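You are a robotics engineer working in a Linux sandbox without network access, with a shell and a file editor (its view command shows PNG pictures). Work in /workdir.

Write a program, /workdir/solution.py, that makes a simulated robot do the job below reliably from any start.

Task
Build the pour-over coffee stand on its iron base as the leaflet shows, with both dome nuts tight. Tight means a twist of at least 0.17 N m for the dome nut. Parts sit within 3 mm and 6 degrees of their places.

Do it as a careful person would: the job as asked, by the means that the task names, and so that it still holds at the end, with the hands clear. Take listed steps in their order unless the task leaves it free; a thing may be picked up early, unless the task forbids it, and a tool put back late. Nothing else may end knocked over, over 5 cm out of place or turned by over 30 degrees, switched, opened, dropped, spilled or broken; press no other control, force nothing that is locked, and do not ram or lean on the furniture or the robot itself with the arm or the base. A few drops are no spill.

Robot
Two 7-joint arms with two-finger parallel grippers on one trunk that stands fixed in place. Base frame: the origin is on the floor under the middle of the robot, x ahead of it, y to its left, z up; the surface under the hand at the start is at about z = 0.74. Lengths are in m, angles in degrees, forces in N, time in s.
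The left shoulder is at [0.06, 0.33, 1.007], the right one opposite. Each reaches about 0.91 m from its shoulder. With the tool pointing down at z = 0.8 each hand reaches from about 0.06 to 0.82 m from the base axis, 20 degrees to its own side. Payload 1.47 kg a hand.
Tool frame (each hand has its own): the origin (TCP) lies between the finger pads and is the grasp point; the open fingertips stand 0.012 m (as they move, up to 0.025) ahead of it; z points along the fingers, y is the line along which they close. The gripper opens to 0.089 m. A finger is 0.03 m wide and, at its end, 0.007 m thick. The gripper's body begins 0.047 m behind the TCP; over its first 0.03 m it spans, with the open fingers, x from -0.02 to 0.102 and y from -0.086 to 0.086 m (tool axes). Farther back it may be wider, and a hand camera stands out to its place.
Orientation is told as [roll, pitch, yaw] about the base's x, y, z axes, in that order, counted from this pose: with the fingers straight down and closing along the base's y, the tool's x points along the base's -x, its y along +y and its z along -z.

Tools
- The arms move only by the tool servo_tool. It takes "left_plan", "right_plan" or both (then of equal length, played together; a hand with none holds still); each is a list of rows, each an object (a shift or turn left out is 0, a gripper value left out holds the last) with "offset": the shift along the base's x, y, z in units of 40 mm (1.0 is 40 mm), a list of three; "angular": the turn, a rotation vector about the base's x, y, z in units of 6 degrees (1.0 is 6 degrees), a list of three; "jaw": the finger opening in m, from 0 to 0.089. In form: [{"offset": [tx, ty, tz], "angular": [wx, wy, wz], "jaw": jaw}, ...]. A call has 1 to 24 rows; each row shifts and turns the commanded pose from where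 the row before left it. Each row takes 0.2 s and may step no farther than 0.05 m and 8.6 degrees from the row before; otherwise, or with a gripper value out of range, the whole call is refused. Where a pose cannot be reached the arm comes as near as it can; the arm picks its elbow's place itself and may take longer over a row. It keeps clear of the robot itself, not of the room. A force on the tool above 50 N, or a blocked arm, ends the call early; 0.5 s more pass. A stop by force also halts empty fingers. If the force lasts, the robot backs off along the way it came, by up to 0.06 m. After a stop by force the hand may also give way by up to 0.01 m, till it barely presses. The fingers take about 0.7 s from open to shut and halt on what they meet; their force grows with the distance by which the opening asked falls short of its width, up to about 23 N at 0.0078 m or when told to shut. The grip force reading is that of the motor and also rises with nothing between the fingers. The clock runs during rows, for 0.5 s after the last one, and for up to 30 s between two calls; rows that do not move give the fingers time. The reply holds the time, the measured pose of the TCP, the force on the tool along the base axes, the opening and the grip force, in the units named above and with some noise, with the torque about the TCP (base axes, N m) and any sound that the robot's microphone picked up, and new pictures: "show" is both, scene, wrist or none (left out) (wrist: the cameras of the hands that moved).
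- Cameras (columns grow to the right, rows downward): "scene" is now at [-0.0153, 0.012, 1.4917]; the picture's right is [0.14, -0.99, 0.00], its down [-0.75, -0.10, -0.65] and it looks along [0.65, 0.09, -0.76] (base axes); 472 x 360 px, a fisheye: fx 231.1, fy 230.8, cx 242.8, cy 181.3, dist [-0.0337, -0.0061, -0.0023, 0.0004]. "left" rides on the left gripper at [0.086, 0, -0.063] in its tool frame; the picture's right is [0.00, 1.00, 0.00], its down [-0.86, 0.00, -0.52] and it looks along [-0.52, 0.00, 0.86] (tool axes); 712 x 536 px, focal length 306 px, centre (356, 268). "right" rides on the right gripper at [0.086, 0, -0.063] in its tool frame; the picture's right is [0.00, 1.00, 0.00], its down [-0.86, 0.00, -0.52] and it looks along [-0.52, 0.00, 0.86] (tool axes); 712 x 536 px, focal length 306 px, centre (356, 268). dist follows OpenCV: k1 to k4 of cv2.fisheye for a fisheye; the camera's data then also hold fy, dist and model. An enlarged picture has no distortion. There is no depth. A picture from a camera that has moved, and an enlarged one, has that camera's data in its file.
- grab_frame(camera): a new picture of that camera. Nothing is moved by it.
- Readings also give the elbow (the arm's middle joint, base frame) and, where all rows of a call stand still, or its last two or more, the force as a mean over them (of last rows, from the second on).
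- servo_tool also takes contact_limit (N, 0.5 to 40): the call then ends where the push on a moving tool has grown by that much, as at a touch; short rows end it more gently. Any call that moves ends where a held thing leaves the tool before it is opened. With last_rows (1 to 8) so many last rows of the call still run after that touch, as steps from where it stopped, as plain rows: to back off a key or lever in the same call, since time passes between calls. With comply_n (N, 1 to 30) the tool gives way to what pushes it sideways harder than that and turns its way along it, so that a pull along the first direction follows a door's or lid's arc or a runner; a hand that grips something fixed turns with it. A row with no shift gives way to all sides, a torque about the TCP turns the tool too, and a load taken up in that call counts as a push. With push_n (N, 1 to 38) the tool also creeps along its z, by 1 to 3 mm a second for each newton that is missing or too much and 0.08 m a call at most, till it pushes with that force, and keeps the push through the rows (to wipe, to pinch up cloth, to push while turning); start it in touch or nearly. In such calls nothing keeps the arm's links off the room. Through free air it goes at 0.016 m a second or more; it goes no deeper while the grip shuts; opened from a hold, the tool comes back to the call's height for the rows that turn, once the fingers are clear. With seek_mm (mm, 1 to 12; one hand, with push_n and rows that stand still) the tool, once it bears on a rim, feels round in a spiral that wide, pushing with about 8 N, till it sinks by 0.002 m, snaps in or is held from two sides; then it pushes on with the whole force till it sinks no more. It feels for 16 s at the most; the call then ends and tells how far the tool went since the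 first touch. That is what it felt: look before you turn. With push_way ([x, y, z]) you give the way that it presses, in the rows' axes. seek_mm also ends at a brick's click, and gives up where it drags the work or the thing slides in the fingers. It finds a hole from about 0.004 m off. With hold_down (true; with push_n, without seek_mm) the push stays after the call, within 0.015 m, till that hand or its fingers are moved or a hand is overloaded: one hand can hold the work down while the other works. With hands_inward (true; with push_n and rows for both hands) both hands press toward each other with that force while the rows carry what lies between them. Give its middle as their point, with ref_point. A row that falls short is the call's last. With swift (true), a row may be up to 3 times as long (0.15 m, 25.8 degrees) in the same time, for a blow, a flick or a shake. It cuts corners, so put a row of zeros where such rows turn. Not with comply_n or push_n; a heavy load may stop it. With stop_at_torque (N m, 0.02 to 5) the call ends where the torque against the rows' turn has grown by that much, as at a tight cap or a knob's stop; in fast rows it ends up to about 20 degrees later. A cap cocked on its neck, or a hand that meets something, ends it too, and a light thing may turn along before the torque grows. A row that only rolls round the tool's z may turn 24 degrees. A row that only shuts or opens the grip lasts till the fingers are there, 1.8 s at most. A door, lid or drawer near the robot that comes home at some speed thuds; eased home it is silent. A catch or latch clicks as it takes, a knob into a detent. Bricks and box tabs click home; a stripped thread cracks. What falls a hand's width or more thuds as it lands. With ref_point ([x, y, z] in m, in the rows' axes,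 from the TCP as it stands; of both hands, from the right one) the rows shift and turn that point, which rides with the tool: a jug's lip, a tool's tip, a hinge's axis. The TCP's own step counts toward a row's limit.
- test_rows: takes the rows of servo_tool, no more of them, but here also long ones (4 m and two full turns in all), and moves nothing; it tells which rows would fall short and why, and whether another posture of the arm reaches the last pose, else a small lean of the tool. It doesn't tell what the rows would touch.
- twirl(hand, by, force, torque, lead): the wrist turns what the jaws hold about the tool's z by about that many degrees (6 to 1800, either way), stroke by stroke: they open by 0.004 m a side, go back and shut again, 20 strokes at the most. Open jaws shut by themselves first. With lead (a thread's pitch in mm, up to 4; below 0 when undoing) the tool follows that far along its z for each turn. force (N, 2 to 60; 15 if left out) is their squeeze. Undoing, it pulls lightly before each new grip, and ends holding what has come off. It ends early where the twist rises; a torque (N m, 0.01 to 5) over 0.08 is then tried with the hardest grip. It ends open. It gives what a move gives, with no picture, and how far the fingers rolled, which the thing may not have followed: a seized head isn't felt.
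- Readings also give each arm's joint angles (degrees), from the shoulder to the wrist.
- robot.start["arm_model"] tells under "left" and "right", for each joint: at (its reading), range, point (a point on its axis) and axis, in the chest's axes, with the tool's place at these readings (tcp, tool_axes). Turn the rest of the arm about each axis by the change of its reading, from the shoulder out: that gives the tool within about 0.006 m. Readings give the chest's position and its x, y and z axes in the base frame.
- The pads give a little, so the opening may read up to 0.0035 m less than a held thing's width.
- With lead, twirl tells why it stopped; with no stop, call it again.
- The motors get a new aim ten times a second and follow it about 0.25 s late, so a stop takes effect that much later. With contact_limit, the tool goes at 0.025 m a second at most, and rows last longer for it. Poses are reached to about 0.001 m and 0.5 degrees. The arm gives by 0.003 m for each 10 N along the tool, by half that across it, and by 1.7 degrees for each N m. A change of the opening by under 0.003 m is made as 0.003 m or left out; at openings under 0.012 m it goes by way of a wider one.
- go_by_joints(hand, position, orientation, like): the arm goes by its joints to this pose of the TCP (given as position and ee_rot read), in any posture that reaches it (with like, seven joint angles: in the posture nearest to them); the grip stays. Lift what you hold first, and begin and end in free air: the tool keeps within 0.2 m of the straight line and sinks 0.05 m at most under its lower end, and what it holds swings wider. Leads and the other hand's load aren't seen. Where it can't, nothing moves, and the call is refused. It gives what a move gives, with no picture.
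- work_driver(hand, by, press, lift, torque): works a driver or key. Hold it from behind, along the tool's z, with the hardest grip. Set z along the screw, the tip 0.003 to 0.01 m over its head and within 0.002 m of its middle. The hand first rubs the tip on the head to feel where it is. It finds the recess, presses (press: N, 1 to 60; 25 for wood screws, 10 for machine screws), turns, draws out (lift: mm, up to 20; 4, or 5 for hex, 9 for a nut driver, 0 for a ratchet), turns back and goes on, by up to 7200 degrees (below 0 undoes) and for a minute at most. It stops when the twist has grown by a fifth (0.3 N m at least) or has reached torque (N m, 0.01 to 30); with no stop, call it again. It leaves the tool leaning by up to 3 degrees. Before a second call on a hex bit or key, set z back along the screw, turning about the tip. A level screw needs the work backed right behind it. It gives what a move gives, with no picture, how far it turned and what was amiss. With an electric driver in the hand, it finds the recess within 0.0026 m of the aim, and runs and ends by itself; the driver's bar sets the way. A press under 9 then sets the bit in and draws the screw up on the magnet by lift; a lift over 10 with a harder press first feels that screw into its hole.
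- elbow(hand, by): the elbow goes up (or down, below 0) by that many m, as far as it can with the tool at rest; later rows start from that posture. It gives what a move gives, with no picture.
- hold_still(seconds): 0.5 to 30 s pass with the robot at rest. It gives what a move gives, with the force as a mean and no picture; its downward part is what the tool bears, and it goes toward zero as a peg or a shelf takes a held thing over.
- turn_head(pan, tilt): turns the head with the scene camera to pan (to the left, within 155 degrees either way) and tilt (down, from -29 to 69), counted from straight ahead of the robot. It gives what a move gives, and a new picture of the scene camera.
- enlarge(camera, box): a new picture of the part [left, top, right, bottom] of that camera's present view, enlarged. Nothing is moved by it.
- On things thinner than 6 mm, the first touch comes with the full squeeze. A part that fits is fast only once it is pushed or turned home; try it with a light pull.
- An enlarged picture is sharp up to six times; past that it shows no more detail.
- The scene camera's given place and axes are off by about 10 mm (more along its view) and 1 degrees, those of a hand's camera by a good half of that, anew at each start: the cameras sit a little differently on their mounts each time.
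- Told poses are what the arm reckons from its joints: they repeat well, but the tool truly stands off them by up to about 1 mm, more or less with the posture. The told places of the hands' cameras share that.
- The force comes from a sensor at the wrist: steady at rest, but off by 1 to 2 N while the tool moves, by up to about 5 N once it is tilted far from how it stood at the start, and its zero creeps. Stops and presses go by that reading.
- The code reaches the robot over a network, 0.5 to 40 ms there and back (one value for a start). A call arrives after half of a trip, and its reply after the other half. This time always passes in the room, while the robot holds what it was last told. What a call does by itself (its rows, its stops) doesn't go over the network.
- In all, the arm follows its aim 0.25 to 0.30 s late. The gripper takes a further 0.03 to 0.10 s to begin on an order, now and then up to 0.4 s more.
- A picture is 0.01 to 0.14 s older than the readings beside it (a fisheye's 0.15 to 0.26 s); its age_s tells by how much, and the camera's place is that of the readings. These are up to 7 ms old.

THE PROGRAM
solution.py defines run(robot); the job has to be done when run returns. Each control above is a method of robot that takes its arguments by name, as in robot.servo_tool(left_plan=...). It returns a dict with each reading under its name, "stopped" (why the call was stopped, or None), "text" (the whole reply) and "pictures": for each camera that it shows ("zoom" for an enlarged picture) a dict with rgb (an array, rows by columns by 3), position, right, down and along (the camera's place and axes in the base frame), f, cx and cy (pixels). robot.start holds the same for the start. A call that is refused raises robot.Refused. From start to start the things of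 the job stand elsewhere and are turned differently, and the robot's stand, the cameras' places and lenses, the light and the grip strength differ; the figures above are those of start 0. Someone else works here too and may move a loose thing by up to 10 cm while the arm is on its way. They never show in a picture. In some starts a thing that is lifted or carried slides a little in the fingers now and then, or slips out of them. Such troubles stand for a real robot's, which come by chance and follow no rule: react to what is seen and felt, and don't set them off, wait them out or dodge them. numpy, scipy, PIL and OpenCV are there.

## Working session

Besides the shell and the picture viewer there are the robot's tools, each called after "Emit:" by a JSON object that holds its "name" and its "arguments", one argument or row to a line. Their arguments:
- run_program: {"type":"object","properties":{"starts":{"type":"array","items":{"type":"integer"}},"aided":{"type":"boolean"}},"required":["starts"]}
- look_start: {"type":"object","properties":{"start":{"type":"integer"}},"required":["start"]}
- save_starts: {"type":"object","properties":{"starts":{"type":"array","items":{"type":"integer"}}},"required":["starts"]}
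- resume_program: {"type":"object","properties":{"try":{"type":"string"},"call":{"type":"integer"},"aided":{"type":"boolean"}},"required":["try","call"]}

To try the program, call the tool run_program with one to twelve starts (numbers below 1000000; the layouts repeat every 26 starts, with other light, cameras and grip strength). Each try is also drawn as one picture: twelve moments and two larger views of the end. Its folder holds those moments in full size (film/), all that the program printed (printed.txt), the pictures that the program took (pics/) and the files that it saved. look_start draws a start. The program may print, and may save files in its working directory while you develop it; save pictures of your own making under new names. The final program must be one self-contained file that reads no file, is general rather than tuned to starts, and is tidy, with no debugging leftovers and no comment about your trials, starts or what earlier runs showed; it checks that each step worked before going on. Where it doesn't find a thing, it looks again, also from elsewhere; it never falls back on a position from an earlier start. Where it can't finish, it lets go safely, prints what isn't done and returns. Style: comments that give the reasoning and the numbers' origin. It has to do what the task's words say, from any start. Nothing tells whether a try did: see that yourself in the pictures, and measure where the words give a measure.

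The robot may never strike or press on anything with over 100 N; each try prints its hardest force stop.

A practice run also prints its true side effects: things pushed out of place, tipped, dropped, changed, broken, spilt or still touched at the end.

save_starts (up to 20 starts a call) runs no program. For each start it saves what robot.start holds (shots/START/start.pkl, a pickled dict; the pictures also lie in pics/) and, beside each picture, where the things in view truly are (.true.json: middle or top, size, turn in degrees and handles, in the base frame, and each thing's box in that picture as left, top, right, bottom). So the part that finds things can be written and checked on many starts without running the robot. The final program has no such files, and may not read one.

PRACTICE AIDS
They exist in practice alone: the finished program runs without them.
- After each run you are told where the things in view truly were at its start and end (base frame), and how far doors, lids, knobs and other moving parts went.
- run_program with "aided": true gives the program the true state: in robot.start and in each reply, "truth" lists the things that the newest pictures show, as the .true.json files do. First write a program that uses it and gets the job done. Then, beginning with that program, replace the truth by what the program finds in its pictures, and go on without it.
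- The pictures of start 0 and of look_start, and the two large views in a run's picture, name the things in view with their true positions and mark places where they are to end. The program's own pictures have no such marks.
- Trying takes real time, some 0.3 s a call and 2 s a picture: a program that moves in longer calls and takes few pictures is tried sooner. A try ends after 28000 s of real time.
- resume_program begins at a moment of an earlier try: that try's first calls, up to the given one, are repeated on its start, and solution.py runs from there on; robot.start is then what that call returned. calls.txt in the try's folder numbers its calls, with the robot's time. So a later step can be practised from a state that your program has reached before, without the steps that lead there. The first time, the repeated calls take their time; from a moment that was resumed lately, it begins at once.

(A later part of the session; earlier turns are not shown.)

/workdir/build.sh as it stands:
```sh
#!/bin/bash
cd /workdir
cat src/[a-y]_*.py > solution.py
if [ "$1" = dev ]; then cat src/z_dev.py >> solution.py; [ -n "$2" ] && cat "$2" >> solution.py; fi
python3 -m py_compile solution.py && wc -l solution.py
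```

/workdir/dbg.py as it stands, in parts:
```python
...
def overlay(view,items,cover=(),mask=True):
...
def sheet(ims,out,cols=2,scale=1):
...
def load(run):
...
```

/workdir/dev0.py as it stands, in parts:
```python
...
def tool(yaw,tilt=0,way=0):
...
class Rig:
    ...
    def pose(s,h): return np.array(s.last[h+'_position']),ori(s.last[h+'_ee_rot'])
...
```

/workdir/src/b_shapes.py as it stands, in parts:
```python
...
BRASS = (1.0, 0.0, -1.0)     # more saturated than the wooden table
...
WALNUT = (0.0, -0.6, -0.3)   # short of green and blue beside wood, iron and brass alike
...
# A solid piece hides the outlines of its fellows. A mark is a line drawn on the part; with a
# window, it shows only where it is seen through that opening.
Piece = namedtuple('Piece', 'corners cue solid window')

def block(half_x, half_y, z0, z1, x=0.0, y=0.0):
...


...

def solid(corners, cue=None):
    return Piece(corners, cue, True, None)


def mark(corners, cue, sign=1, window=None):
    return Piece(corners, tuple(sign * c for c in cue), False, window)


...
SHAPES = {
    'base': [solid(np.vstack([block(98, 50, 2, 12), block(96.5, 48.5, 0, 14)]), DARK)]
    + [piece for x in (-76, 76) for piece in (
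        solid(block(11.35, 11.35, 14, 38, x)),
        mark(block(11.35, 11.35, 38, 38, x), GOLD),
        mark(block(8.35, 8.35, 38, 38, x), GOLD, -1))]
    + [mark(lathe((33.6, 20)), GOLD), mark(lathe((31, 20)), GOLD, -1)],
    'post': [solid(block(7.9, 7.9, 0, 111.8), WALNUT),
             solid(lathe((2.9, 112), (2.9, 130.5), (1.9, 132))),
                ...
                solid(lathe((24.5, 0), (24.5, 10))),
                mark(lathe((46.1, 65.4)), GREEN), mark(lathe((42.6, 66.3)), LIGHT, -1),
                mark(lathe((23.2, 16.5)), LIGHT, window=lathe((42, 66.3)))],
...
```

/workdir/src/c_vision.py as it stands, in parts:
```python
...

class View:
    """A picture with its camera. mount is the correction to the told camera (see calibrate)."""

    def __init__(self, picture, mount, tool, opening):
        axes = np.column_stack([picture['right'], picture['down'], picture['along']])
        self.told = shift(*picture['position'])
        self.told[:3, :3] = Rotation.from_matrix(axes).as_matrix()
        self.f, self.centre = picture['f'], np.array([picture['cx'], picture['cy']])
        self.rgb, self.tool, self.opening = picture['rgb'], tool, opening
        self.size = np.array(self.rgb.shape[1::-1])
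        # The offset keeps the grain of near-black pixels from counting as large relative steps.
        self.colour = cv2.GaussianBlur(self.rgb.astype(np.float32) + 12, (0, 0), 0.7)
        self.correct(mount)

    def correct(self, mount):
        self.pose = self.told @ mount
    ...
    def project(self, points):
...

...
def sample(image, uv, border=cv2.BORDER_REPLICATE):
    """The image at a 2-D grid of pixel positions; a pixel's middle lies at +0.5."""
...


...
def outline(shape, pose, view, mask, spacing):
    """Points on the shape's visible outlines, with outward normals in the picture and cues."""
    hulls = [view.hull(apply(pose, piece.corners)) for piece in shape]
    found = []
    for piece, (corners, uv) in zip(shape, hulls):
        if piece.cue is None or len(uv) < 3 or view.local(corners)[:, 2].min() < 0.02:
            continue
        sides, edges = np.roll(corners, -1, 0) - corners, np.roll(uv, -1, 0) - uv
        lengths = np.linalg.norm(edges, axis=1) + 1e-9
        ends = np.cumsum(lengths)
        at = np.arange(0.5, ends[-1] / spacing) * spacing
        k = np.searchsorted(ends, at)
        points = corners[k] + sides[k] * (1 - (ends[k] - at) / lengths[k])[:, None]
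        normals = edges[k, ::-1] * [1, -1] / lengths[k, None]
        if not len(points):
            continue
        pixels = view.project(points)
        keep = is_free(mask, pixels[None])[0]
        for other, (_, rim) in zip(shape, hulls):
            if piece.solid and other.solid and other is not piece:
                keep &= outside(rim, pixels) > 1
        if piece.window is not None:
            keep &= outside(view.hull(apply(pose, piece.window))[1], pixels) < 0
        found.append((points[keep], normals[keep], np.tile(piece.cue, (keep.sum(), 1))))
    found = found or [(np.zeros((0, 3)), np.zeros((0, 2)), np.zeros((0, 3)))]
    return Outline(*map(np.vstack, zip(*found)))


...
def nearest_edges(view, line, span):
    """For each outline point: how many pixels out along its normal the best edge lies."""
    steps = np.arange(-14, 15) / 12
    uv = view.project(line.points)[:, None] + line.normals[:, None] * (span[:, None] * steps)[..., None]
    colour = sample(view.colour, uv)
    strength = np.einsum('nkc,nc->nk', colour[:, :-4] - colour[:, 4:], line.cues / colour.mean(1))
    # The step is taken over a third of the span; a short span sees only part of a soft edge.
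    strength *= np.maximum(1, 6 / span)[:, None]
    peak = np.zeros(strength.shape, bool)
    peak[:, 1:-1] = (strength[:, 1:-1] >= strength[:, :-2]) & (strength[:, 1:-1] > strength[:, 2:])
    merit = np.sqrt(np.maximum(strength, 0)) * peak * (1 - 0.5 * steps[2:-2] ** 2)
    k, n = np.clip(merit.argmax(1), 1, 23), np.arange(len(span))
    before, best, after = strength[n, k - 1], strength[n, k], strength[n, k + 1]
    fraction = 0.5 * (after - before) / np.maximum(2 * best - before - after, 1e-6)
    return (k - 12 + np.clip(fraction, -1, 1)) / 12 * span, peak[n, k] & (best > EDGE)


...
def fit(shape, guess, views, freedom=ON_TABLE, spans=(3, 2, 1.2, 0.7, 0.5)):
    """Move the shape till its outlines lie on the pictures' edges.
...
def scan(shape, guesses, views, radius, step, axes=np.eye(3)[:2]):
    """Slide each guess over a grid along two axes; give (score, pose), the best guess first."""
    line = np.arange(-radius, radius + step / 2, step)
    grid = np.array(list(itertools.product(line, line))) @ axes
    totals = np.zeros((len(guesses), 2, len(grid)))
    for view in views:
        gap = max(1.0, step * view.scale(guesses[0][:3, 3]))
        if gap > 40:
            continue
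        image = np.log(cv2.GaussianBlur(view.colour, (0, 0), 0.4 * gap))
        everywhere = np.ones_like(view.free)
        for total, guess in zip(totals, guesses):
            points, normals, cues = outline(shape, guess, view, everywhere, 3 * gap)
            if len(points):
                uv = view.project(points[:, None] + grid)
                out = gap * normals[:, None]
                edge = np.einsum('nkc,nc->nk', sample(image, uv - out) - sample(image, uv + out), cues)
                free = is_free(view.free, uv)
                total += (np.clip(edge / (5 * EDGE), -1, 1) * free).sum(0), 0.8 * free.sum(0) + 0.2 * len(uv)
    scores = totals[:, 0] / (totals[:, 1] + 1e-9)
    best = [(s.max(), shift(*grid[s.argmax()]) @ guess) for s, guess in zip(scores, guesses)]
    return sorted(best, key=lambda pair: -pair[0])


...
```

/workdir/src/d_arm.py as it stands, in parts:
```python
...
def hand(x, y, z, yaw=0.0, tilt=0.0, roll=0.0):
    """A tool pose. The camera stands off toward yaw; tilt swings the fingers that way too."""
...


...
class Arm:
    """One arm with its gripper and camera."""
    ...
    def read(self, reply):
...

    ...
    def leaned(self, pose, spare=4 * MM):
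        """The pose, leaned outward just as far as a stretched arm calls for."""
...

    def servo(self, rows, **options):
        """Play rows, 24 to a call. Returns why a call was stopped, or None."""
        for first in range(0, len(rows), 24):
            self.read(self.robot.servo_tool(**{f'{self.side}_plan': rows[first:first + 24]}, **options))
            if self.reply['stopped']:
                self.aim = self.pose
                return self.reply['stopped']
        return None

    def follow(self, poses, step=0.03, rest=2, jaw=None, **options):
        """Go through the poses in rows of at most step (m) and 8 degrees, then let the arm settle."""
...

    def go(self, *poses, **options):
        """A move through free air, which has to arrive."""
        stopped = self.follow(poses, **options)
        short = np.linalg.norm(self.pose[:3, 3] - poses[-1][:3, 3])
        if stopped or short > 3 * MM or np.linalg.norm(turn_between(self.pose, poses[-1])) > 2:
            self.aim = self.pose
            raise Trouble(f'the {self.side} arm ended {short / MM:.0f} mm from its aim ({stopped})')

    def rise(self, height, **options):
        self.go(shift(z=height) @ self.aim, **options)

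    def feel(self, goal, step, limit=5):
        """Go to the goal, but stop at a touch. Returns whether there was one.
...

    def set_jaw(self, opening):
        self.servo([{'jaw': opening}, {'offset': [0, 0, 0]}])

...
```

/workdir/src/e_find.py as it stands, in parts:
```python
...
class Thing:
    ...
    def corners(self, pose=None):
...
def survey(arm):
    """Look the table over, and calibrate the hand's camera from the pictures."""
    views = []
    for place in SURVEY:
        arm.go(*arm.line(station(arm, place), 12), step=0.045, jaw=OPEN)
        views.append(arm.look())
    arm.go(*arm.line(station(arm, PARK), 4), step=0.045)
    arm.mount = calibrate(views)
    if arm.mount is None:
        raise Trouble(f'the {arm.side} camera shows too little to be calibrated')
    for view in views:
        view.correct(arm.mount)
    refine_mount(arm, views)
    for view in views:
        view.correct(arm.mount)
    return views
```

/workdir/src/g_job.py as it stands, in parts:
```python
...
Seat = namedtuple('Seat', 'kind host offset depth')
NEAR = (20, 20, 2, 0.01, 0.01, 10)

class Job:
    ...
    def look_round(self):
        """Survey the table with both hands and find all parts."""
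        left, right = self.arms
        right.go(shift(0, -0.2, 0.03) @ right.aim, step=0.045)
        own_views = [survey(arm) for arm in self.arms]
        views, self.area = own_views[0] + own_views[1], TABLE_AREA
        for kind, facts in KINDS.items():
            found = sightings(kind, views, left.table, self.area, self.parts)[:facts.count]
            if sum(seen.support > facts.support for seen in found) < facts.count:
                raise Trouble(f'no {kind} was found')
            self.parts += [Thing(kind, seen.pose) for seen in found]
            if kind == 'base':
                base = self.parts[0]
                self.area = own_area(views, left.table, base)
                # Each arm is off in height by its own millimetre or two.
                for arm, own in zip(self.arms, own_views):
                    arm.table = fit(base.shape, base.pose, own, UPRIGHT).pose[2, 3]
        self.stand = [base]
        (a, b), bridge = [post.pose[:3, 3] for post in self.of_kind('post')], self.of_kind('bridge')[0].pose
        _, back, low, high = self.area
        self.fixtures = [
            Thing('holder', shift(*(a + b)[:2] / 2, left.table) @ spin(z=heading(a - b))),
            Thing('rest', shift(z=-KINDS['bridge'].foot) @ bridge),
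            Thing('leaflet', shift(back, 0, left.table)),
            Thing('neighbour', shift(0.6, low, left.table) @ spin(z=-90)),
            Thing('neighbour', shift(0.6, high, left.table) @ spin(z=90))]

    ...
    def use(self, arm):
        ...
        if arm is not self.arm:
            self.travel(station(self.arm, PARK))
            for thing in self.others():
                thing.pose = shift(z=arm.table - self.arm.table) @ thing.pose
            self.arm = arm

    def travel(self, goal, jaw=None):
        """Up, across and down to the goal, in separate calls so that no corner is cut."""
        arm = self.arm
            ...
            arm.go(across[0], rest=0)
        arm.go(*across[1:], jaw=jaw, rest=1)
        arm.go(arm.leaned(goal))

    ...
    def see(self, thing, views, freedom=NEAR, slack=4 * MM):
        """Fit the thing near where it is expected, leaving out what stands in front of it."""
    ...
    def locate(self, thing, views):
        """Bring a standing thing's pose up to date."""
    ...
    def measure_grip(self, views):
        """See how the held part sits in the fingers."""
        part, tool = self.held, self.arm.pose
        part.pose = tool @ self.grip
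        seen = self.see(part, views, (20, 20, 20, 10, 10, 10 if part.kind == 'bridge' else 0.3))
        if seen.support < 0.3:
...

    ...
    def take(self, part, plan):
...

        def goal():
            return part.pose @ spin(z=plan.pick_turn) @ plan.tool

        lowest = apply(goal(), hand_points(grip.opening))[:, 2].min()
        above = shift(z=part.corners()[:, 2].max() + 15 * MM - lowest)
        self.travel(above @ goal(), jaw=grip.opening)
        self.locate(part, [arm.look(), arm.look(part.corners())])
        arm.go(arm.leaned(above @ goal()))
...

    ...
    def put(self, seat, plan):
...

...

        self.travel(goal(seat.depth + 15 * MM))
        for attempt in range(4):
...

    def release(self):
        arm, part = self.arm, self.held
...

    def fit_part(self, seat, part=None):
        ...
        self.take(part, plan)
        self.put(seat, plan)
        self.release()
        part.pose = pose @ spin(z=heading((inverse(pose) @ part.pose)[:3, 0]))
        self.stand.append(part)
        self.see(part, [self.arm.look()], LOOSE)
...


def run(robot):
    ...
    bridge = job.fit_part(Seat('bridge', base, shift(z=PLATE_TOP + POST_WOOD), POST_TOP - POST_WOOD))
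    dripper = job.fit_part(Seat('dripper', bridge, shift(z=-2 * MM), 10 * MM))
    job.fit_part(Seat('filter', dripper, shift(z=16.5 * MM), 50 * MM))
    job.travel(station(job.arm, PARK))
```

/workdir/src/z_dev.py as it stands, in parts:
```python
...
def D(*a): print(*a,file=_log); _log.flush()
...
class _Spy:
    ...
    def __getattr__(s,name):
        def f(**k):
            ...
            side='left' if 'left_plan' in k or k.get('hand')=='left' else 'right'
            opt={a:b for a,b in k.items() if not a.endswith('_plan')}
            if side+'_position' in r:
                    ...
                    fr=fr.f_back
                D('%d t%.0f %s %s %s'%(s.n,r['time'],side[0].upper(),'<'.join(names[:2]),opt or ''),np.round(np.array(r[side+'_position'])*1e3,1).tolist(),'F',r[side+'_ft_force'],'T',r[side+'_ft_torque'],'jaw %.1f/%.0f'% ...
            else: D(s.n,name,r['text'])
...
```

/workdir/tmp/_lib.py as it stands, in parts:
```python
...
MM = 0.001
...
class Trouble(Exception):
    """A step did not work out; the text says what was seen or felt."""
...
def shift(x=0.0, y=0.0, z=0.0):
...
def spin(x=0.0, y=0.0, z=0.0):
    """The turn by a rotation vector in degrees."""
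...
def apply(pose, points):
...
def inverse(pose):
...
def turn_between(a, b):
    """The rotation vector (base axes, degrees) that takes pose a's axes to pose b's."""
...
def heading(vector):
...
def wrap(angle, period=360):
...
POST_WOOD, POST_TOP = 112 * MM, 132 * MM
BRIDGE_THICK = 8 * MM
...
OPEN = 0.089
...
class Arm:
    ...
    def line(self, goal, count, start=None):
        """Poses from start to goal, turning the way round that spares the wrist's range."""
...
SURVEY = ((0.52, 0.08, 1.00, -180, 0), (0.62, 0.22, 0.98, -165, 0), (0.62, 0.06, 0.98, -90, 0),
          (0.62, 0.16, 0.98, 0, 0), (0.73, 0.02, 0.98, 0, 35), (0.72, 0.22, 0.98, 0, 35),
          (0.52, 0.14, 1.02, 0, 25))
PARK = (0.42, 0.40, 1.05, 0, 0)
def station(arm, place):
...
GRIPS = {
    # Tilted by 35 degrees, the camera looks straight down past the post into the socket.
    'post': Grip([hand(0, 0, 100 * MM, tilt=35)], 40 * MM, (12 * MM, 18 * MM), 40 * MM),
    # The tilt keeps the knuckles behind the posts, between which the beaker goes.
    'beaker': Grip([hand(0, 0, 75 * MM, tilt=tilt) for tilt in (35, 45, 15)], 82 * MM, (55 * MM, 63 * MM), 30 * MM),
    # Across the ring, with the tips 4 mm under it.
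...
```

View /workdir/tmp/a.png

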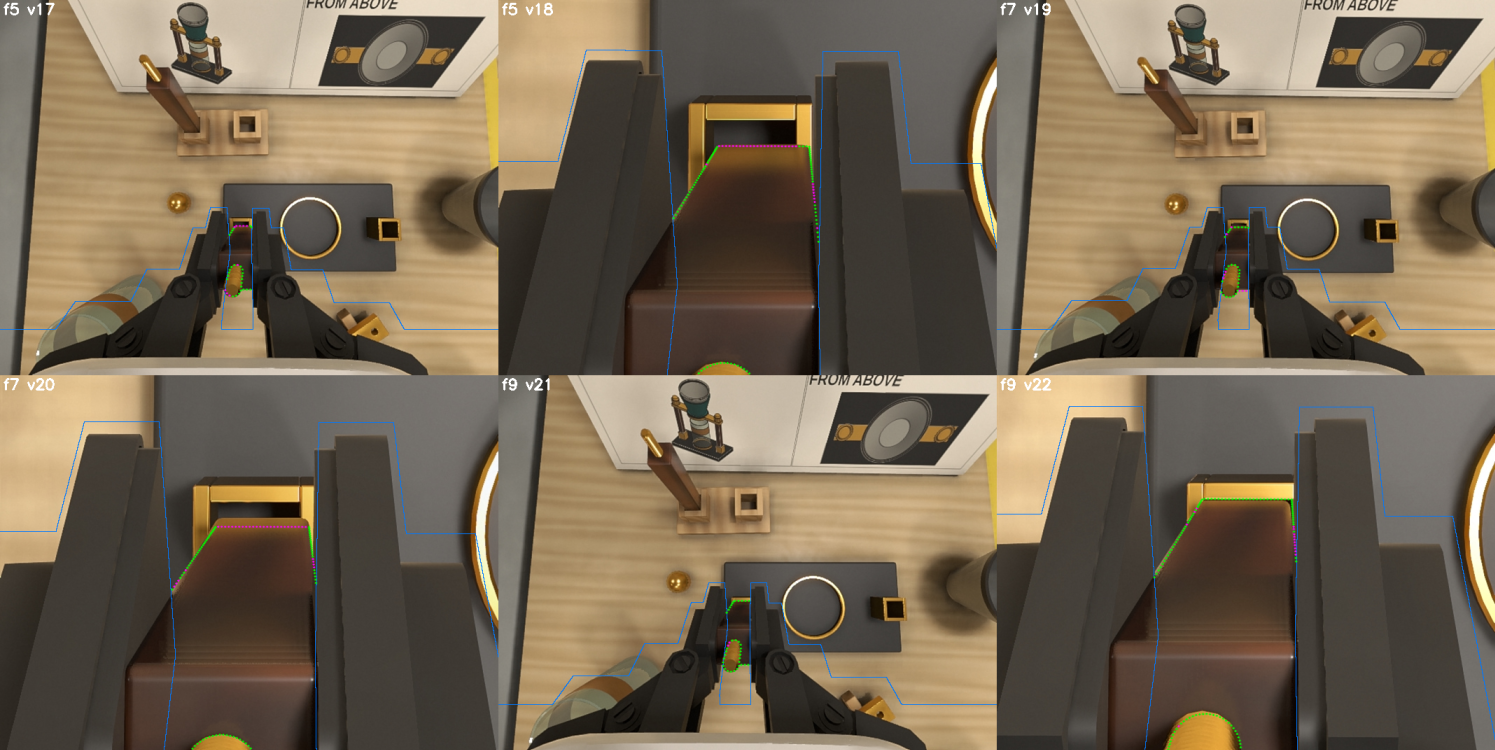

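```bash
cd /workdir && python3 - <<'EOF'
p='src/d_arm.py'; s=open(p).read()
s=s.replace('''    def servo(self, rows''','''    def swing(self, pose):
        """Go by the joints, high above the table, to the posture with the elbow on top.

        Left to itself the elbow wanders from move to move, till a joint is at its end.
        """
        bearing = self.bearing(pose)
        like = [-self.sign * bearing, 20, 0, 90, 0, 60, self.sign * wrap(heading(pose[:3, 0]) - bearing)]
        turn = Rotation.from_matrix(pose[:3, :3] @ np.diag([-1, 1, -1])).as_euler('xyz', degrees=True)
        self.read(self.robot.go_by_joints(hand=self.side, position=pose[:3, 3].tolist(),
                                          orientation=turn.tolist(), like=like))
        self.aim = self.pose

    def servo(self, rows''')
open(p,'w').write(s)
EOF
cat > tmp/e2.py <<'EOF'
def dev(robot):
    L,R=[Arm(robot,s) for s in('left','right')]
    R.swing(station(R,PARK))
    for place in SURVEY[:3]: L.swing(station(L,place))
    def trial(arm,P):
        arm.swing(shift(z=0.08)@P); arm.go(P); o=arm.pose
        for step,n,rows in((1,8,1),(-8,1,1),(2,4,1),(-8,1,1),(1,2,4),(-8,1,1),(0.5,2,8),(-8,1,1),(4,2,1),(-8,1,1),(4,2,1),(-8,1,1)):
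            out=[]
            for i in range(n):
                arm.read(robot.r.servo_tool(**{arm.side+'_plan':[{'offset':[0,0,-step/40]}]*rows+[{'offset':[0,0,0]}]*2}))
                out.append('(%.1f %.1f %.1f)'%tuple((arm.pose-o)[:3,3]*1e3))
            D('   ',step,rows,' '.join(out),np.round(turn_between(o,arm.pose),2))
        arm.aim=arm.pose; arm.rise(0.1)
    trial(L,hand(0.665,0.076,0.93,0,35))
    trial(L,hand(0.665,-0.076,0.93,0,35))
    trial(L,hand(0.665,0.03,0.92,-25,0))
    L.swing(station(L,PARK))
    trial(R,hand(0.665,-0.076,0.93,0,35))
EOF
./build.sh dev tmp/e2.py
```

```text
1068 solution.py
```

Emit:
{"name": "run_program", "arguments": {
  "starts": [3],
  "aided": true
}}

```text
start 3: the program ran to its end; ended at 129 s after 91 calls; force stops 0; side effects: none; picture: runs/008_start3/film.png
truly, at the start (base frame, m): iron stand base middle [0.665, 0.0, 0.759], turned -90.0 degrees; walnut post middle [0.776, 0.13, 0.814], turned -89.0 degrees; walnut post middle [0.777, 0.07, 0.814], turned -89.0 degrees; glass beaker middle [0.578, 0.195, 0.786], turned 95.0 degrees; brass bridge middle [0.515, -0.002, 0.758], turned -57.0 degrees; teal dripper middle [0.45, -0.16, 0.773], turned 178.0 degrees; mesh filter middle [0.688, -0.184, 0.772], turned -16.0 degrees; dome nut middle [0.456, 0.178, 0.75], turned 22.0 degrees; dome nut middle [0.692, 0.15, 0.75], turned 24.0 degrees; bridge rest middle [0.515, -0.002, 0.747], turned -57.0 degrees; crank grip middle [0.565, -0.288, 0.758], turned -90.0 degrees; crank nut middle [0.645, -0.278, 0.749], turned -90.0 degrees; mill crank middle [0.565, -0.391, 0.751], turned -90.0 degrees; crank spacer middle [0.645, -0.335, 0.744], turned -90.0 degrees; red tape gun middle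 [0.569, 0.454, 0.769], turned 10.0 degrees; grind setting ring middle [0.645, -0.4, 0.75], turned -90.0 degrees
truly, at the end (base frame, m): iron stand base middle [0.665, 0.0, 0.759], turned -90.0 degrees; walnut post middle [0.776, 0.13, 0.814], turned -89.0 degrees; walnut post middle [0.777, 0.07, 0.814], turned -89.0 degrees; glass beaker middle [0.578, 0.195, 0.786], turned 95.0 degrees; brass bridge middle [0.515, -0.002, 0.758], turned -57.0 degrees; teal dripper middle [0.45, -0.16, 0.773], turned 178.0 degrees; mesh filter middle [0.688, -0.184, 0.772], turned -16.0 degrees; dome nut middle [0.456, 0.178, 0.75], turned 22.0 degrees; dome nut middle [0.692, 0.15, 0.75], turned 24.0 degrees; post holder middle [0.777, 0.1, 0.756], turned -89.0 degrees; bridge rest middle [0.515, -0.002, 0.747], turned -57.0 degrees; leaflet middle [0.921, 0.019, 0.873], turned -91.0 degrees; mill crank middle [0.565, -0.391, 0.751], turned -90.0 degrees; crank grip middle [0.565, -0.288, 0.758], turned -90.0 degrees; grind setting ring middle [0.645, -0.4, 0.75], turned -90.0 degrees; crank spacer middle [0.645, -0.335, 0.744], turned -90.0 degrees
CRASH ~~~~~~~~~~~~^^^^^^^^^^^^^
  File "solution.py", line 1066, in dev
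    trial(L,hand(0.665,0.03,0.92,-25,0))
    ~~~~~^^^^^^^^^^^^^^^^^^^^^^^^^^^^^^^
  File "solution.py", line 1063, in trial
    arm.aim=arm.pose; arm.rise(0.1)
                      ~~~~~~~~^^^^^
  File "solution.py", line 568, in rise
    self.go(shift(z=height) @ self.aim, **options)
    ~~~~~~~^^^^^^^^^^^^^^^^^^^^^^^^^^^^^^^^^^^^^^^
  File "solution.py", line 565, in go
    raise Trouble(f'the {self.side} arm ended {short / MM:.0f} mm from its aim ({stopped})')
<run_path>.Trouble: the left arm ended 13 mm from its aim (None)
```

```bash
cd /workdir && cat runs/008_start3/log.txt | sed 's/F .*q / q /; s/{.hand.*}//' | cut -c1-260
```

```text
1 t3 R swing<dev  [419.8, -399.8, 1050.5]  q [-11, -22, 0, 124, 0, 77, -10]  
2 t5 L swing<dev  [520.0, 79.5, 999.7]  q [20, 9, 8, 100, -1, 70, -150]  
3 t7 L swing<dev  [619.7, 218.0, 979.9]  q [4, 19, 8, 90, -2, 70, -152]  
4 t10 L swing<dev  [619.8, 59.7, 979.7]  q [24, 30, 2, 72, -1, 76, -63]  
5 t13 L swing<trial  [665.2, 76.7, 1010.1]  q [26, 15, 0, 103, -27, 32, 45]  
6 t14 L trial<dev  [664.3, 76.1, 930.0]  q [28, 20, -4, 108, -34, 22, 53]  
    1 1 (0.0 0.3 -0.8) (0.2 0.2 -2.1) (0.2 0.1 -2.9) (0.1 -0.8 -3.8) (0.0 -0.9 -4.7) (0.0 -0.9 -6.1) (0.1 -0.9 -7.0) (0.0 -0.7 -8.2) [0. 0. 0.]
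    -8 1 (0.0 -0.8 0.1) [0. 0. 0.]
    2 1 (0.0 -0.8 -2.4) (-0.2 -0.7 -4.3) (0.0 -0.7 -6.5) (-0.1 -0.6 -8.1) [0. 0. 0.]
    -8 1 (-0.2 -0.9 0.1) [0. 0. 0.]
    1 4 (0.2 -0.6 -4.4) (0.3 -0.9 -8.0) [0. 0. 0.]
    -8 1 (-0.1 -0.6 0.2) [0. 0. 0.]
    0.5 8 (0.2 -0.7 -4.2) (0.3 -0.6 -8.5) [0. 0. 0.]
    -8 1 (0.1 -0.3 -0.1) [0. 0. 0.]
    4 1 (0.2 -0.3 -4.3) (0.2 -0.5 -8.4) [0. 0. 0.]
    -8 1 (0.5 -0.4 -0.5) [0. 0. 0.]
    4 1 (0.5 -0.4 -4.3) (0.4 -0.6 -8.4) [0. 0. 0.]
    -8 1 (0.0 -0.4 -0.2) [0. 0. 0.]
7 t51 L rise<trial  [664.3, 75.4, 1030.1]  q [26, 13, 0, 101, -26, 34, 43]  
8 t52 L swing<trial  [665.1, -75.4, 1009.5]  q [45, 32, -8, 77, -23, 44, 52]  
9 t53 L trial<dev  [664.3, -76.7, 930.3]  q [45, 36, -10, 84, -27, 34, 58]  
    1 1 (0.1 0.1 -1.0) (0.3 -0.1 -2.1) (0.1 0.1 -3.2) (0.2 0.1 -4.3) (0.1 0.1 -5.2) (0.1 0.1 -5.1) (0.4 1.0 -6.8) (0.5 0.8 -7.7) [0. 0. 0.]
    -8 1 (0.0 0.5 0.1) [-0.08 -0.   -0.06]
    2 1 (0.3 0.4 -1.9) (0.3 0.2 -4.0) (0.3 0.4 -6.1) (0.1 0.3 -7.9) [-0.08 -0.   -0.06]
    -8 1 (0.9 0.5 0.6) [-0.08 -0.   -0.06]
    1 4 (1.0 0.1 -3.8) (0.9 0.1 -7.1) [-0.08 -0.   -0.06]
    -8 1 (0.7 0.3 0.0) [-0.08 -0.   -0.06]
    0.5 8 (0.7 0.3 -3.8) (1.0 0.3 -8.1) [-0.08 -0.   -0.06]
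    -8 1 (0.7 0.3 0.3) [-0.08 -0.   -0.06]
    4 1 (0.5 0.4 -3.7) (0.7 0.2 -7.5) [-0.08 -0.   -0.06]
    -8 1 (0.8 0.6 0.0) [-0.08 -0.   -0.06]
    4 1 (0.5 0.1 -3.9) (0.6 0.4 -7.6) [-0.08 -0.   -0.06]
    -8 1 (0.7 0.5 0.1) [-0.08 -0.   -0.06]
10 t90 L rise<trial  [664.7, -76.2, 1030.9]  q [44, 31, -8, 75, -23, 47, 50]  
11 t91 L swing<trial  [664.9, 30.8, 1000.8]  q [24, 50, 4, 37, -3, 92, 2]  
12 t93 L trial<dev  [664.7, 29.9, 919.3]  q [25, 46, 1, 56, 0, 77, 2]  
    1 1 (0.0 -0.2 -1.1) (-0.1 0.0 -2.2) (0.0 -0.3 -3.2) (-0.1 -0.2 -4.3) (-0.1 -0.2 -5.4) (-0.1 -0.3 -6.5) (-0.1 -0.3 -7.5) (-0.1 -0.3 -7.4) [ 0.04  0.09 -0.  ]
    -8 1 (0.6 -0.5 0.2) [0. 0. 0.]
    2 1 (0.6 -0.4 -1.4) (0.4 -0.2 -3.8) (0.5 -0.4 -5.7) (0.4 -0.3 -7.8) [ 0.04  0.09 -0.  ]
    -8 1 (0.3 -0.3 0.4) [0. 0. 0.]
    1 4 (0.3 -0.3 -3.9) (0.5 -0.3 -8.0) [ 0.04  0.09 -0.  ]
    -8 1 (0.2 -0.2 -0.1) [0. 0. 0.]
    0.5 8 (-0.1 -0.4 -4.6) (0.0 -0.3 -7.5) [ 0.04  0.09 -0.  ]
    -8 1 (0.1 -0.7 0.1) [0. 0. 0.]
    4 1 (0.4 -0.7 -4.4) (0.3 -0.8 -8.1) [ 0.04  0.09 -0.  ]
    -8 1 (0.2 -0.7 0.5) [0. 0. 0.]
    4 1 (0.2 -0.7 -3.6) (0.3 -0.7 -8.0) [ 0.04  0.09 -0.  ]
    -8 1 (0.2 -0.6 -0.1) [0. 0. 0.]
13 t129 L rise<trial  [664.2, 30.1, 1006.3]  q [26, 55, 1, 26, -1, 98, 1]  ['left hand out of reach, approached as far as the arm can: row 4 (row 4: the arm is stretched; short by 0.013 m and 0.0 degrees)']
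Traceback (most recent call last):
  File "solution.py", line 1048, in run
    try: (globals().get('dev') or _run)(_Spy(robot))
         ~~~~~~~~~~~~~~~~~~~~~~~~~~~~~~^^^^^^^^^^^^^
  File "solution.py", line 1066, in dev
    trial(L,hand(0.665,0.03,0.92,-25,0))
    ~~~~~^^^^^^^^^^^^^^^^^^^^^^^^^^^^^^^
  File "solution.py", line 1063, in trial
    arm.aim=arm.pose; arm.rise(0.1)
                      ~~~~~~~~^^^^^
  File "solution.py", line 568, in rise
    self.go(shift(z=height) @ self.aim, **options)
    ~~~~~~~^^^^^^^^^^^^^^^^^^^^^^^^^^^^^^^^^^^^^^^
  File "solution.py", line 565, in go
    raise Trouble(f'the {self.side} arm ended {short / MM:.0f} mm from its aim ({stopped})')
<run_path>.Trouble: the left arm ended 13 mm from its aim (None)

real 71.04556775093079
```

```bash
cd /workdir
python3 - <<'EOF'
p='src/b_shapes.py'; s=open(p).read()
s=s.replace("""def solid(corners, cue=None):
    return Piece(corners, cue, True, None)


def mark(corners, cue, sign=1, window=None):
    return Piece(corners, tuple(sign * c for c in cue), False, window)
""","""def solid(corners, *cues):
    return Piece(corners, np.resize(cues, (2, 3)) if cues else None, True, None)


def mark(corners, *cues, sign=1, window=None):
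    return Piece(corners, sign * np.resize(cues, (2, 3)), False, window)
""")
s=s.replace("'corners cue solid window'","'corners cues solid window'")
s=s.replace("GOLD, -1)","GOLD, sign=-1)").replace("LIGHT, -1)","LIGHT, sign=-1)")
s=s.replace("solid(block(7.9, 7.9, 0, 111.8), WALNUT)","solid(block(7.9, 7.9, 0, 111.8), WALNUT, BRASS)")
s=s.replace("# window, it shows only where it is seen through that opening.","# window, it shows only where it is seen through that opening. Of two cues, either will do.")
open(p,'w').write(s)
p='src/c_vision.py'; s=open(p).read()
s=s.replace("if piece.cue is None","if piece.cues is None").replace("np.tile(piece.cue, (keep.sum(), 1))","np.tile(piece.cues, (keep.sum(), 1, 1))")
s=s.replace("np.zeros((0, 2)), np.zeros((0, 3)))]","np.zeros((0, 2)), np.zeros((0, 2, 3)))]")
s=s.replace("""    strength = np.einsum('nkc,nc->nk', colour[:, :-4] - colour[:, 4:], line.cues / colour.mean(1))
""","""    change = (colour[:, :-4] - colour[:, 4:]) / colour.mean(1, keepdims=True)
    strength = np.einsum('nkc,nac->nka', change, line.cues).max(2)
""")
s=s.replace("""edge = np.einsum('nkc,nc->nk', sample(image, uv - out) - sample(image, uv + out), cues)""","""edge = np.einsum('nkc,nac->nka', sample(image, uv - out) - sample(image, uv + out), cues).max(2)""")
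open(p,'w').write(s)
EOF
cat > tmp/t6.py <<'EOF'
import sys,time; sys.path.insert(0,'.')
from dbg import *
V,F=load('007_start3'); MM=1e-3
nom=np.linalg.inv(L.GRIPS['post'].tools[0]); ims=[]
for n in (5,7,9,14,16,18,20,22):
    f=F[n]; vs=[V[i] for i in f[4]]; g=vs[0].tool@nom
    out=[]
    for fr in ((10,.7,10,.3,5,.3),(10,.7,.5,.3,5,.3)):
        r=L.fit(L.SHAPES['post'],g,vs,fr); d=np.linalg.inv(g)@r.pose
        out.append('%.2f %s %s'%(r.support,np.round(d[:3,3]*1e3,2),np.round(L.turn_between(np.eye(4),d),2)))
        if fr[2]==10 and n in(5,9,14): ims+=[cv2.resize(overlay(vs[0],[('post',r.pose)])[280:481,200:467],(712,536),interpolation=cv2.INTER_CUBIC),overlay(vs[1],[('post',r.pose)])]
    print(n,' | '.join(out))
sheet(ims[0::2]+ims[1::2],'tmp/a.png',3,0.7)
EOF
python3 tmp/t6.py
```

```text
5 0.92 [ 1.12  0.24 -2.08] [-0.04 -0.09  0.  ] | 0.92 [ 1.31  0.24 -0.03] [0.02 0.15 0.  ]
7 0.90 [ 0.82  0.08 -1.75] [ 0.03 -0.03  0.  ] | 0.89 [ 1.    0.09 -0.03] [0.06 0.14 0.01]
9 0.92 [ 1.35 -0.35 -1.32] [-0.18 -0.17 -0.01] | 0.96 [ 1.47 -0.38 -0.04] [-0.18 -0.01 -0.  ]
14 0.91 [ 1.56 -0.4  -3.65] [-0.18 -1.37 -0.01] | 0.80 [ 1.93 -0.28 -0.01] [-0.11 -0.91 -0.  ]
16 0.92 [-0.27 -0.15 -1.64] [-0.08 -0.14 -0.02] | 0.93 [-0.13 -0.25 -0.05] [-0.08  0.04 -0.01]
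18 0.95 [-0.03 -0.2  -0.69] [-0.04  0.02 -0.01] | 0.96 [ 0.02 -0.21 -0.04] [-0.03  0.06 -0.01]
20 0.97 [-0.03 -0.06 -0.46] [-0.09  0.04 -0.01] | 0.99 [-0.   -0.09 -0.03] [-0.09  0.1  -0.  ]
22 0.95 [-0.15 -0.44 -1.19] [-0.07 -0.04 -0.02] | 0.97 [-0.02 -0.48 -0.  ] [-0.1  -0.09 -0.01]
```

View /workdir/tmp/a.png

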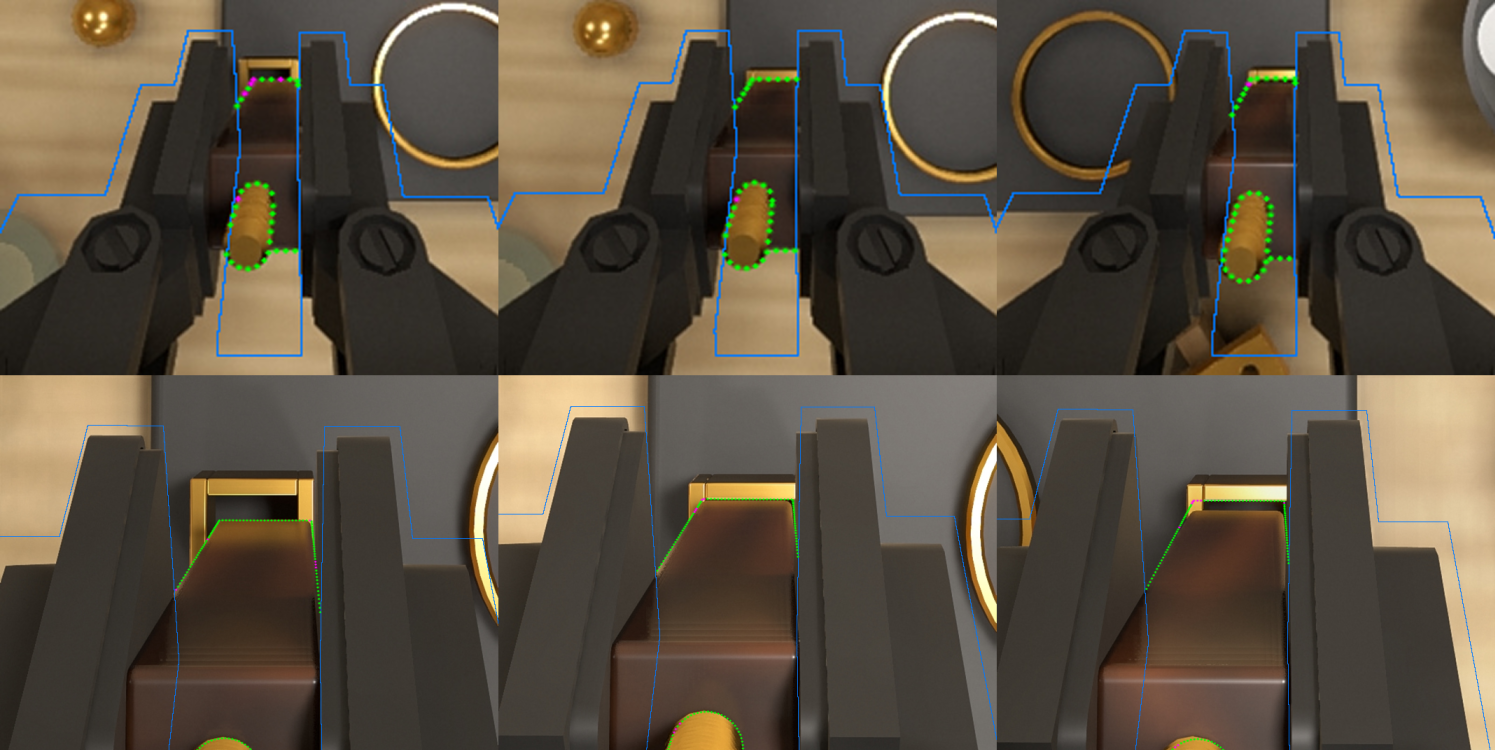

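```bash
cd /workdir && python3 - <<'EOF'
p='src/c_vision.py'; s=open(p).read()
s=s.replace('''class View:
    """A picture with its camera. mount is the correction to the told camera (see calibrate)."""

    def __init__(self, picture, mount, tool, opening):
        axes = np.column_stack([picture['right'], picture['down'], picture['along']])
        self.told = shift(*picture['position'])
        self.told[:3, :3] = Rotation.from_matrix(axes).as_matrix()
''','''def told_camera(picture):
    pose = shift(*picture['position'])
    axes = np.column_stack([picture['right'], picture['down'], picture['along']])
    pose[:3, :3] = Rotation.from_matrix(axes).as_matrix()
    return pose


class View:
    """A picture with its camera. mount is the correction to the told camera (see calibrate)."""

    def __init__(self, picture, mount, tool, opening):
        self.told = told_camera(picture)
''')
open(p,'w').write(s)

p='src/d_arm.py'; s=open(p).read()
s=s.replace('''        self.aim = self.pose

    def read(self''','''        self.aim = self.pose
        self.eye = inverse(self.pose) @ told_camera(robot.start['pictures'][side])
        self.last = None

    def read(self''',1)
a=s.index('    def go(self'); b=s.index('    def rise(')
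s=s[:a]+'''    def go(self, *poses, rest=2, **options):
        """A move through free air, which has to arrive."""
        for _ in range(2):
            stopped = self.follow(poses, rest=rest, **options)
            short = np.linalg.norm(self.pose[:3, 3] - poses[-1][:3, 3])
            if not stopped and short < (1.5 if rest else 6) * MM:
                return
            # After a row that fell short, the robot counts from where the tool got.
            self.aim, poses = self.pose, poses[-1:]
            if stopped:
                break
        if stopped or short > 3 * MM:
            raise Trouble(f'the {self.side} arm ended {short / MM:.0f} mm from its aim ({stopped})')

'''+s[b:]
a=s.index('    def set_jaw(')
s=s[:a]+'''    def seek(self, width):
        """Press down lightly and feel round in a spiral (mm) for the hole."""
        self.servo([{'offset': [0, 0, 0]}] * 2, push_n=8, push_way=[0, 0, -1], seek_mm=width)
        self.aim = self.pose

    def set_jaw(self, opening):
        self.servo([{'jaw': opening}, {'offset': [0, 0, 0]}])

    def look(self, at=None):
        """A picture of the hand's camera; given points, an enlargement of them in the last one."""
        if at is None:
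            picture = self.robot.grab_frame(camera=self.side)['pictures'][self.side]
        else:
            uv, size = self.last.project(at), self.last.size
            low, high = uv.min(0) - 8, uv.max(0) + 8
            half = size / 2 * np.clip(((high - low) / size).max(), 1 / 6, 1)
            middle = np.clip((low + high) / 2, half, size - half)
            box = np.r_[middle - half, middle + half].round().astype(int).tolist()
            picture = self.robot.enlarge(camera=self.side, box=box)['pictures']['zoom']
        # The picture's own data tell the tool's pose later and finer than the last move's reply.
        self.pose = told_camera(picture) @ inverse(self.eye)
        view = View(picture, self.mount, self.pose, self.opening)
        self.last = view if at is None else self.last
        return view
'''
open(p,'w').write(s)

p='src/e_find.py'; s=open(p).read()
s=s.replace("""        arm.go(*arm.line(station(arm, place), 12), step=0.045, jaw=OPEN)
        views.append(arm.look())
    arm.go(*arm.line(station(arm, PARK), 4), step=0.045)
""","""        arm.swing(station(arm, place))
        arm.settle()
        views.append(arm.look())
    arm.swing(station(arm, PARK))
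""")
open(p,'w').write(s)
p='src/d_arm.py'; s=open(p).read()
s=s.replace('''    def set_jaw(''','''    def settle(self):
        self.servo([{'offset': [0, 0, 0]}])

    def set_jaw(''')
open(p,'w').write(s)

p='src/g_job.py'; s=open(p).read()
s=s.replace("right.go(shift(0, -0.2, 0.03) @ right.aim, step=0.045)","right.swing(station(right, PARK))")
s=s.replace("""            self.travel(station(self.arm, PARK))
""","""            self.fly(station(self.arm, PARK))
""")
s=s.replace('''    def travel(self, goal, jaw=None):''','''    def fly(self, goal):
        """Take the empty hand over everything to a high pose, with the arm in a fresh posture."""
        arm = self.arm
        if arm.aim[2, 3] < HIGH - MM:
            arm.go(arm.leaned(shift(z=HIGH - arm.aim[2, 3]) @ arm.aim), rest=0)
        arm.swing(arm.leaned(shift(z=max(0, HIGH - goal[2, 3])) @ goal, 15 * MM))

    def travel(self, goal, jaw=None):''')
s=s.replace("NEAR = (20","HIGH = 1.02\nNEAR = (20")
s=s.replace("arm.go(*across[1:], jaw=jaw, rest=1)","arm.go(*across[1:], jaw=jaw, rest=0)")
s=s.replace("""        seen = self.see(part, views, (20, 20, 20, 10, 10, 10 if part.kind == 'bridge' else 0.3))""",
"""        seen = self.see(part, views, IN_HAND.get(part.kind, (10, 10, 10, 5, 5, 0.01)))""")
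s=s.replace("NEAR = (20","IN_HAND = {'post': (10, 0.7, 3, 0.3, 5, 0.3), 'bridge': (10, 0.7, 3, 3, 3, 5)}\nNEAR = (20")
s=s.replace("""        part, tool = self.held, self.arm.pose
""","""        part, tool = self.held, views[0].tool
""")
s=s.replace("""        def goal():
            return part.pose @ spin(z=plan.pick_turn) @ plan.tool

""","""        part.pose = part.pose @ spin(z=plan.pick_turn)

        def goal():
            return part.pose @ plan.tool

""")
s=s.replace("""        self.travel(above @ goal(), jaw=grip.opening)
""","""        self.fly(above @ goal())
        arm.go(arm.leaned(above @ goal()), jaw=grip.opening)
""")
a=s.index("        self.travel(goal(seat.depth + 15 * MM))"); b=s.index("    def release(")
s=s[:a]+'''        def left():
            return (arm.pose @ self.grip - seat.host.pose @ seat.offset)[2, 3]

        # From a little behind, the camera sees the seat beside the part's foot.
        behind = shift(*-20 * MM * spin(z=heading(goal(0)[:3, 0]))[:3, 0])
        self.travel(behind @ goal(seat.depth + 15 * MM))
        for attempt in range(4):
            spot = apply(seat.host.pose @ seat.offset, block(25, 25, 0, 45))
            views = [arm.look()] + ([arm.look(np.vstack([spot, apply(arm.pose @ self.grip, block(15, 15, 0, 0))]))] if part.kind in ('post', 'nut') else [])
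            self.measure_grip(views)
            self.locate(seat.host, views)
            arm.go(arm.leaned(goal(seat.depth + 12 * MM)), step=0.01, rest=0)
            arm.go(goal(seat.depth + 4 * MM), step=0.005)
            D('  off', np.round((arm.pose - arm.aim)[:3, 3] * 1e3, 2), np.round(turn_between(arm.aim, arm.pose), 2))
            touched = arm.feel(goal(-4 * MM), 1.5 * MM)
            D('  left', touched, round(left() * 1e3, 2), np.round((arm.pose - goal(0))[:2, 3] * 1e3, 2))
            if left() < 2.5 * MM or part.kind == 'nut':
                return
            arm.seek(3)
            D('  left', round(left() * 1e3, 2), np.round((arm.pose - goal(0))[:2, 3] * 1e3, 2))
            if left() < 2.5 * MM:
                return
            arm.go(arm.leaned(shift(z=seat.depth + 15 * MM - left()) @ arm.aim), step=0.01, rest=0)
            arm.go(arm.leaned(behind @ goal(seat.depth + 15 * MM)), step=0.01)
        raise Trouble(f'the {part.kind} does not go into its place')

    def screw(self, nut, seat):
        arm = self.arm
        arm.look(), arm.look(nut.corners(arm.pose @ self.grip))
        for _ in range(4):
            arm.read(arm.robot.twirl(hand=arm.side, by=1800, lead=1.0, torque=0.25))
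            arm.aim = arm.pose
            D(arm.reply['text'][-500:])
            D('  left', (arm.pose @ self.grip - seat.host.pose @ seat.offset)[:3, 3] * 1e3)
            arm.look(), arm.look(nut.corners(arm.pose @ self.grip))
            if 'twist' in arm.reply['text']:
                break

'''+s[b:]
s=s.replace("""        self.put(seat, plan)
        self.release()""","""        self.put(seat, plan)
        if part.kind == 'nut':
            self.screw(part, seat)
        self.release()""")
s=s.replace("""    dripper = job.fit_part""","""    job.fit_part(Seat('nut', posts[0], shift(z=POST_WOOD + BRIDGE_THICK), 12 * MM))
    dripper = job.fit_part""")
s=s.replace("job.travel(station(job.arm, PARK))","job.fly(station(job.arm, PARK))")
open(p,'w').write(s)
p='src/z_dev.py'; s=open(p).read()
s=s.replace("if not a.endswith('_plan')}","if not a.endswith('_plan') and a not in('position','orientation','like','hand')}")
s=s.replace("'STOP '+str(r['stopped']) if r['stopped'] else '',extra or '')","'STOP '+str(r['stopped']).replace('the force on the tool changed by as much as was asked; the commanded pose now lies on the row\\'s line, as far along as the tool got','TOUCH') if r['stopped'] else '',[e for e in extra if e!=r['stopped']] or '')")
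open(p,'w').write(s)
EOF
./build.sh dev
```

```text
1101 solution.py
```

Emit:
{"name": "run_program", "arguments": {
  "starts": [3],
  "aided": true
}}

```text
start 3: the program ran to its end; ended at 236 s after 145 calls; force stops 0; side effects: none; picture: runs/009_start3/film.png
truly, at the start (base frame, m): iron stand base middle [0.665, 0.0, 0.759], turned -90.0 degrees; walnut post middle [0.776, 0.13, 0.814], turned -89.0 degrees; walnut post middle [0.777, 0.07, 0.814], turned -89.0 degrees; glass beaker middle [0.578, 0.195, 0.786], turned 95.0 degrees; brass bridge middle [0.515, -0.002, 0.758], turned -57.0 degrees; teal dripper middle [0.45, -0.16, 0.773], turned 178.0 degrees; mesh filter middle [0.688, -0.184, 0.772], turned -16.0 degrees; dome nut middle [0.456, 0.178, 0.75], turned 22.0 degrees; dome nut middle [0.692, 0.15, 0.75], turned 24.0 degrees; bridge rest middle [0.515, -0.002, 0.747], turned -57.0 degrees; crank grip middle [0.565, -0.288, 0.758], turned -90.0 degrees; crank nut middle [0.645, -0.278, 0.749], turned -90.0 degrees; mill crank middle [0.565, -0.391, 0.751], turned -90.0 degrees; crank spacer middle [0.645, -0.335, 0.744], turned -90.0 degrees; red tape gun middle [0.569, 0.454, 0.769], turned 10.0 degrees; grind setting ring middle [0.645, -0.4, 0.75], turned -90.0 degrees
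truly, at the end (base frame, m): iron stand base middle [0.665, 0.0, 0.759], turned -90.0 degrees; walnut post middle [0.665, 0.076, 0.82], turned -91.0 degrees; walnut post middle [0.666, -0.076, 0.82], turned -90.0 degrees; glass beaker middle [0.665, 0.001, 0.8], turned 112.0 degrees; brass bridge middle [0.666, 0.0, 0.87], turned -90.0 degrees; teal dripper middle [0.45, -0.16, 0.773], turned 178.0 degrees; mesh filter middle [0.688, -0.184, 0.772], turned -16.0 degrees; dome nut middle [0.459, 0.19, 0.75], turned 22.0 degrees; bridge rest middle [0.515, -0.002, 0.747], turned -57.0 degrees; mill crank middle [0.565, -0.391, 0.751], turned -90.0 degrees; crank grip middle [0.565, -0.288, 0.758], turned -90.0 degrees; red tape gun middle [0.569, 0.454, 0.769], turned 10.0 degrees; grind setting ring middle [0.645, -0.4, 0.75], turned -90.0 degrees; post holder middle [0.777, 0.1, 0.756], turned -89.0 degrees; ring burr middle [0.56, -0.628, 0.75], turned -90.0 degrees; wooden coffee mill middle [0.71, -0.52, 0.78], turned -90.0 degrees
truly, parts that move: brown carton right bottom flap turns from 90 (shut) to 0 (open) degrees: -0 at the start, -0 to -0 on the way, -0 at the end; brown carton back bottom flap turns from 90 (shut) to 0 (open) degrees: 0 at the start, 0 to 0 on the way, 0 at the end; brown carton back wall turns from 90 (shut) to 0 (open) degrees: 178 at the start, 178 to 178 on the way, 178 at the end; brown carton back top flap turns from 90 (shut) to 0 (open) degrees: 0 at the start, 0 to 0 on the way, 0 at the end
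CRASH  fit_part
    self.put(seat, plan)
    ~~~~~~~~^^^^^^^^^^^^
  File "solution.py", line 980, in put
    self.travel(behind @ goal(seat.depth + 15 * MM))
    ~~~~~~~~~~~^^^^^^^^^^^^^^^^^^^^^^^^^^^^^^^^^^^^^
  File "solution.py", line 898, in travel
    arm.go(across[0], rest=0)
    ~~~~~~^^^^^^^^^^^^^^^^^^^
  File "solution.py", line 579, in go
    raise Trouble(f'the {self.side} arm ended {short / MM:.0f} mm from its aim ({stopped})')
<run_path>.Trouble: the left arm ended 1 mm from its aim (stopped in row 5 (left hand): the held thing left the tool; the commanded pose is now the measured one)
```

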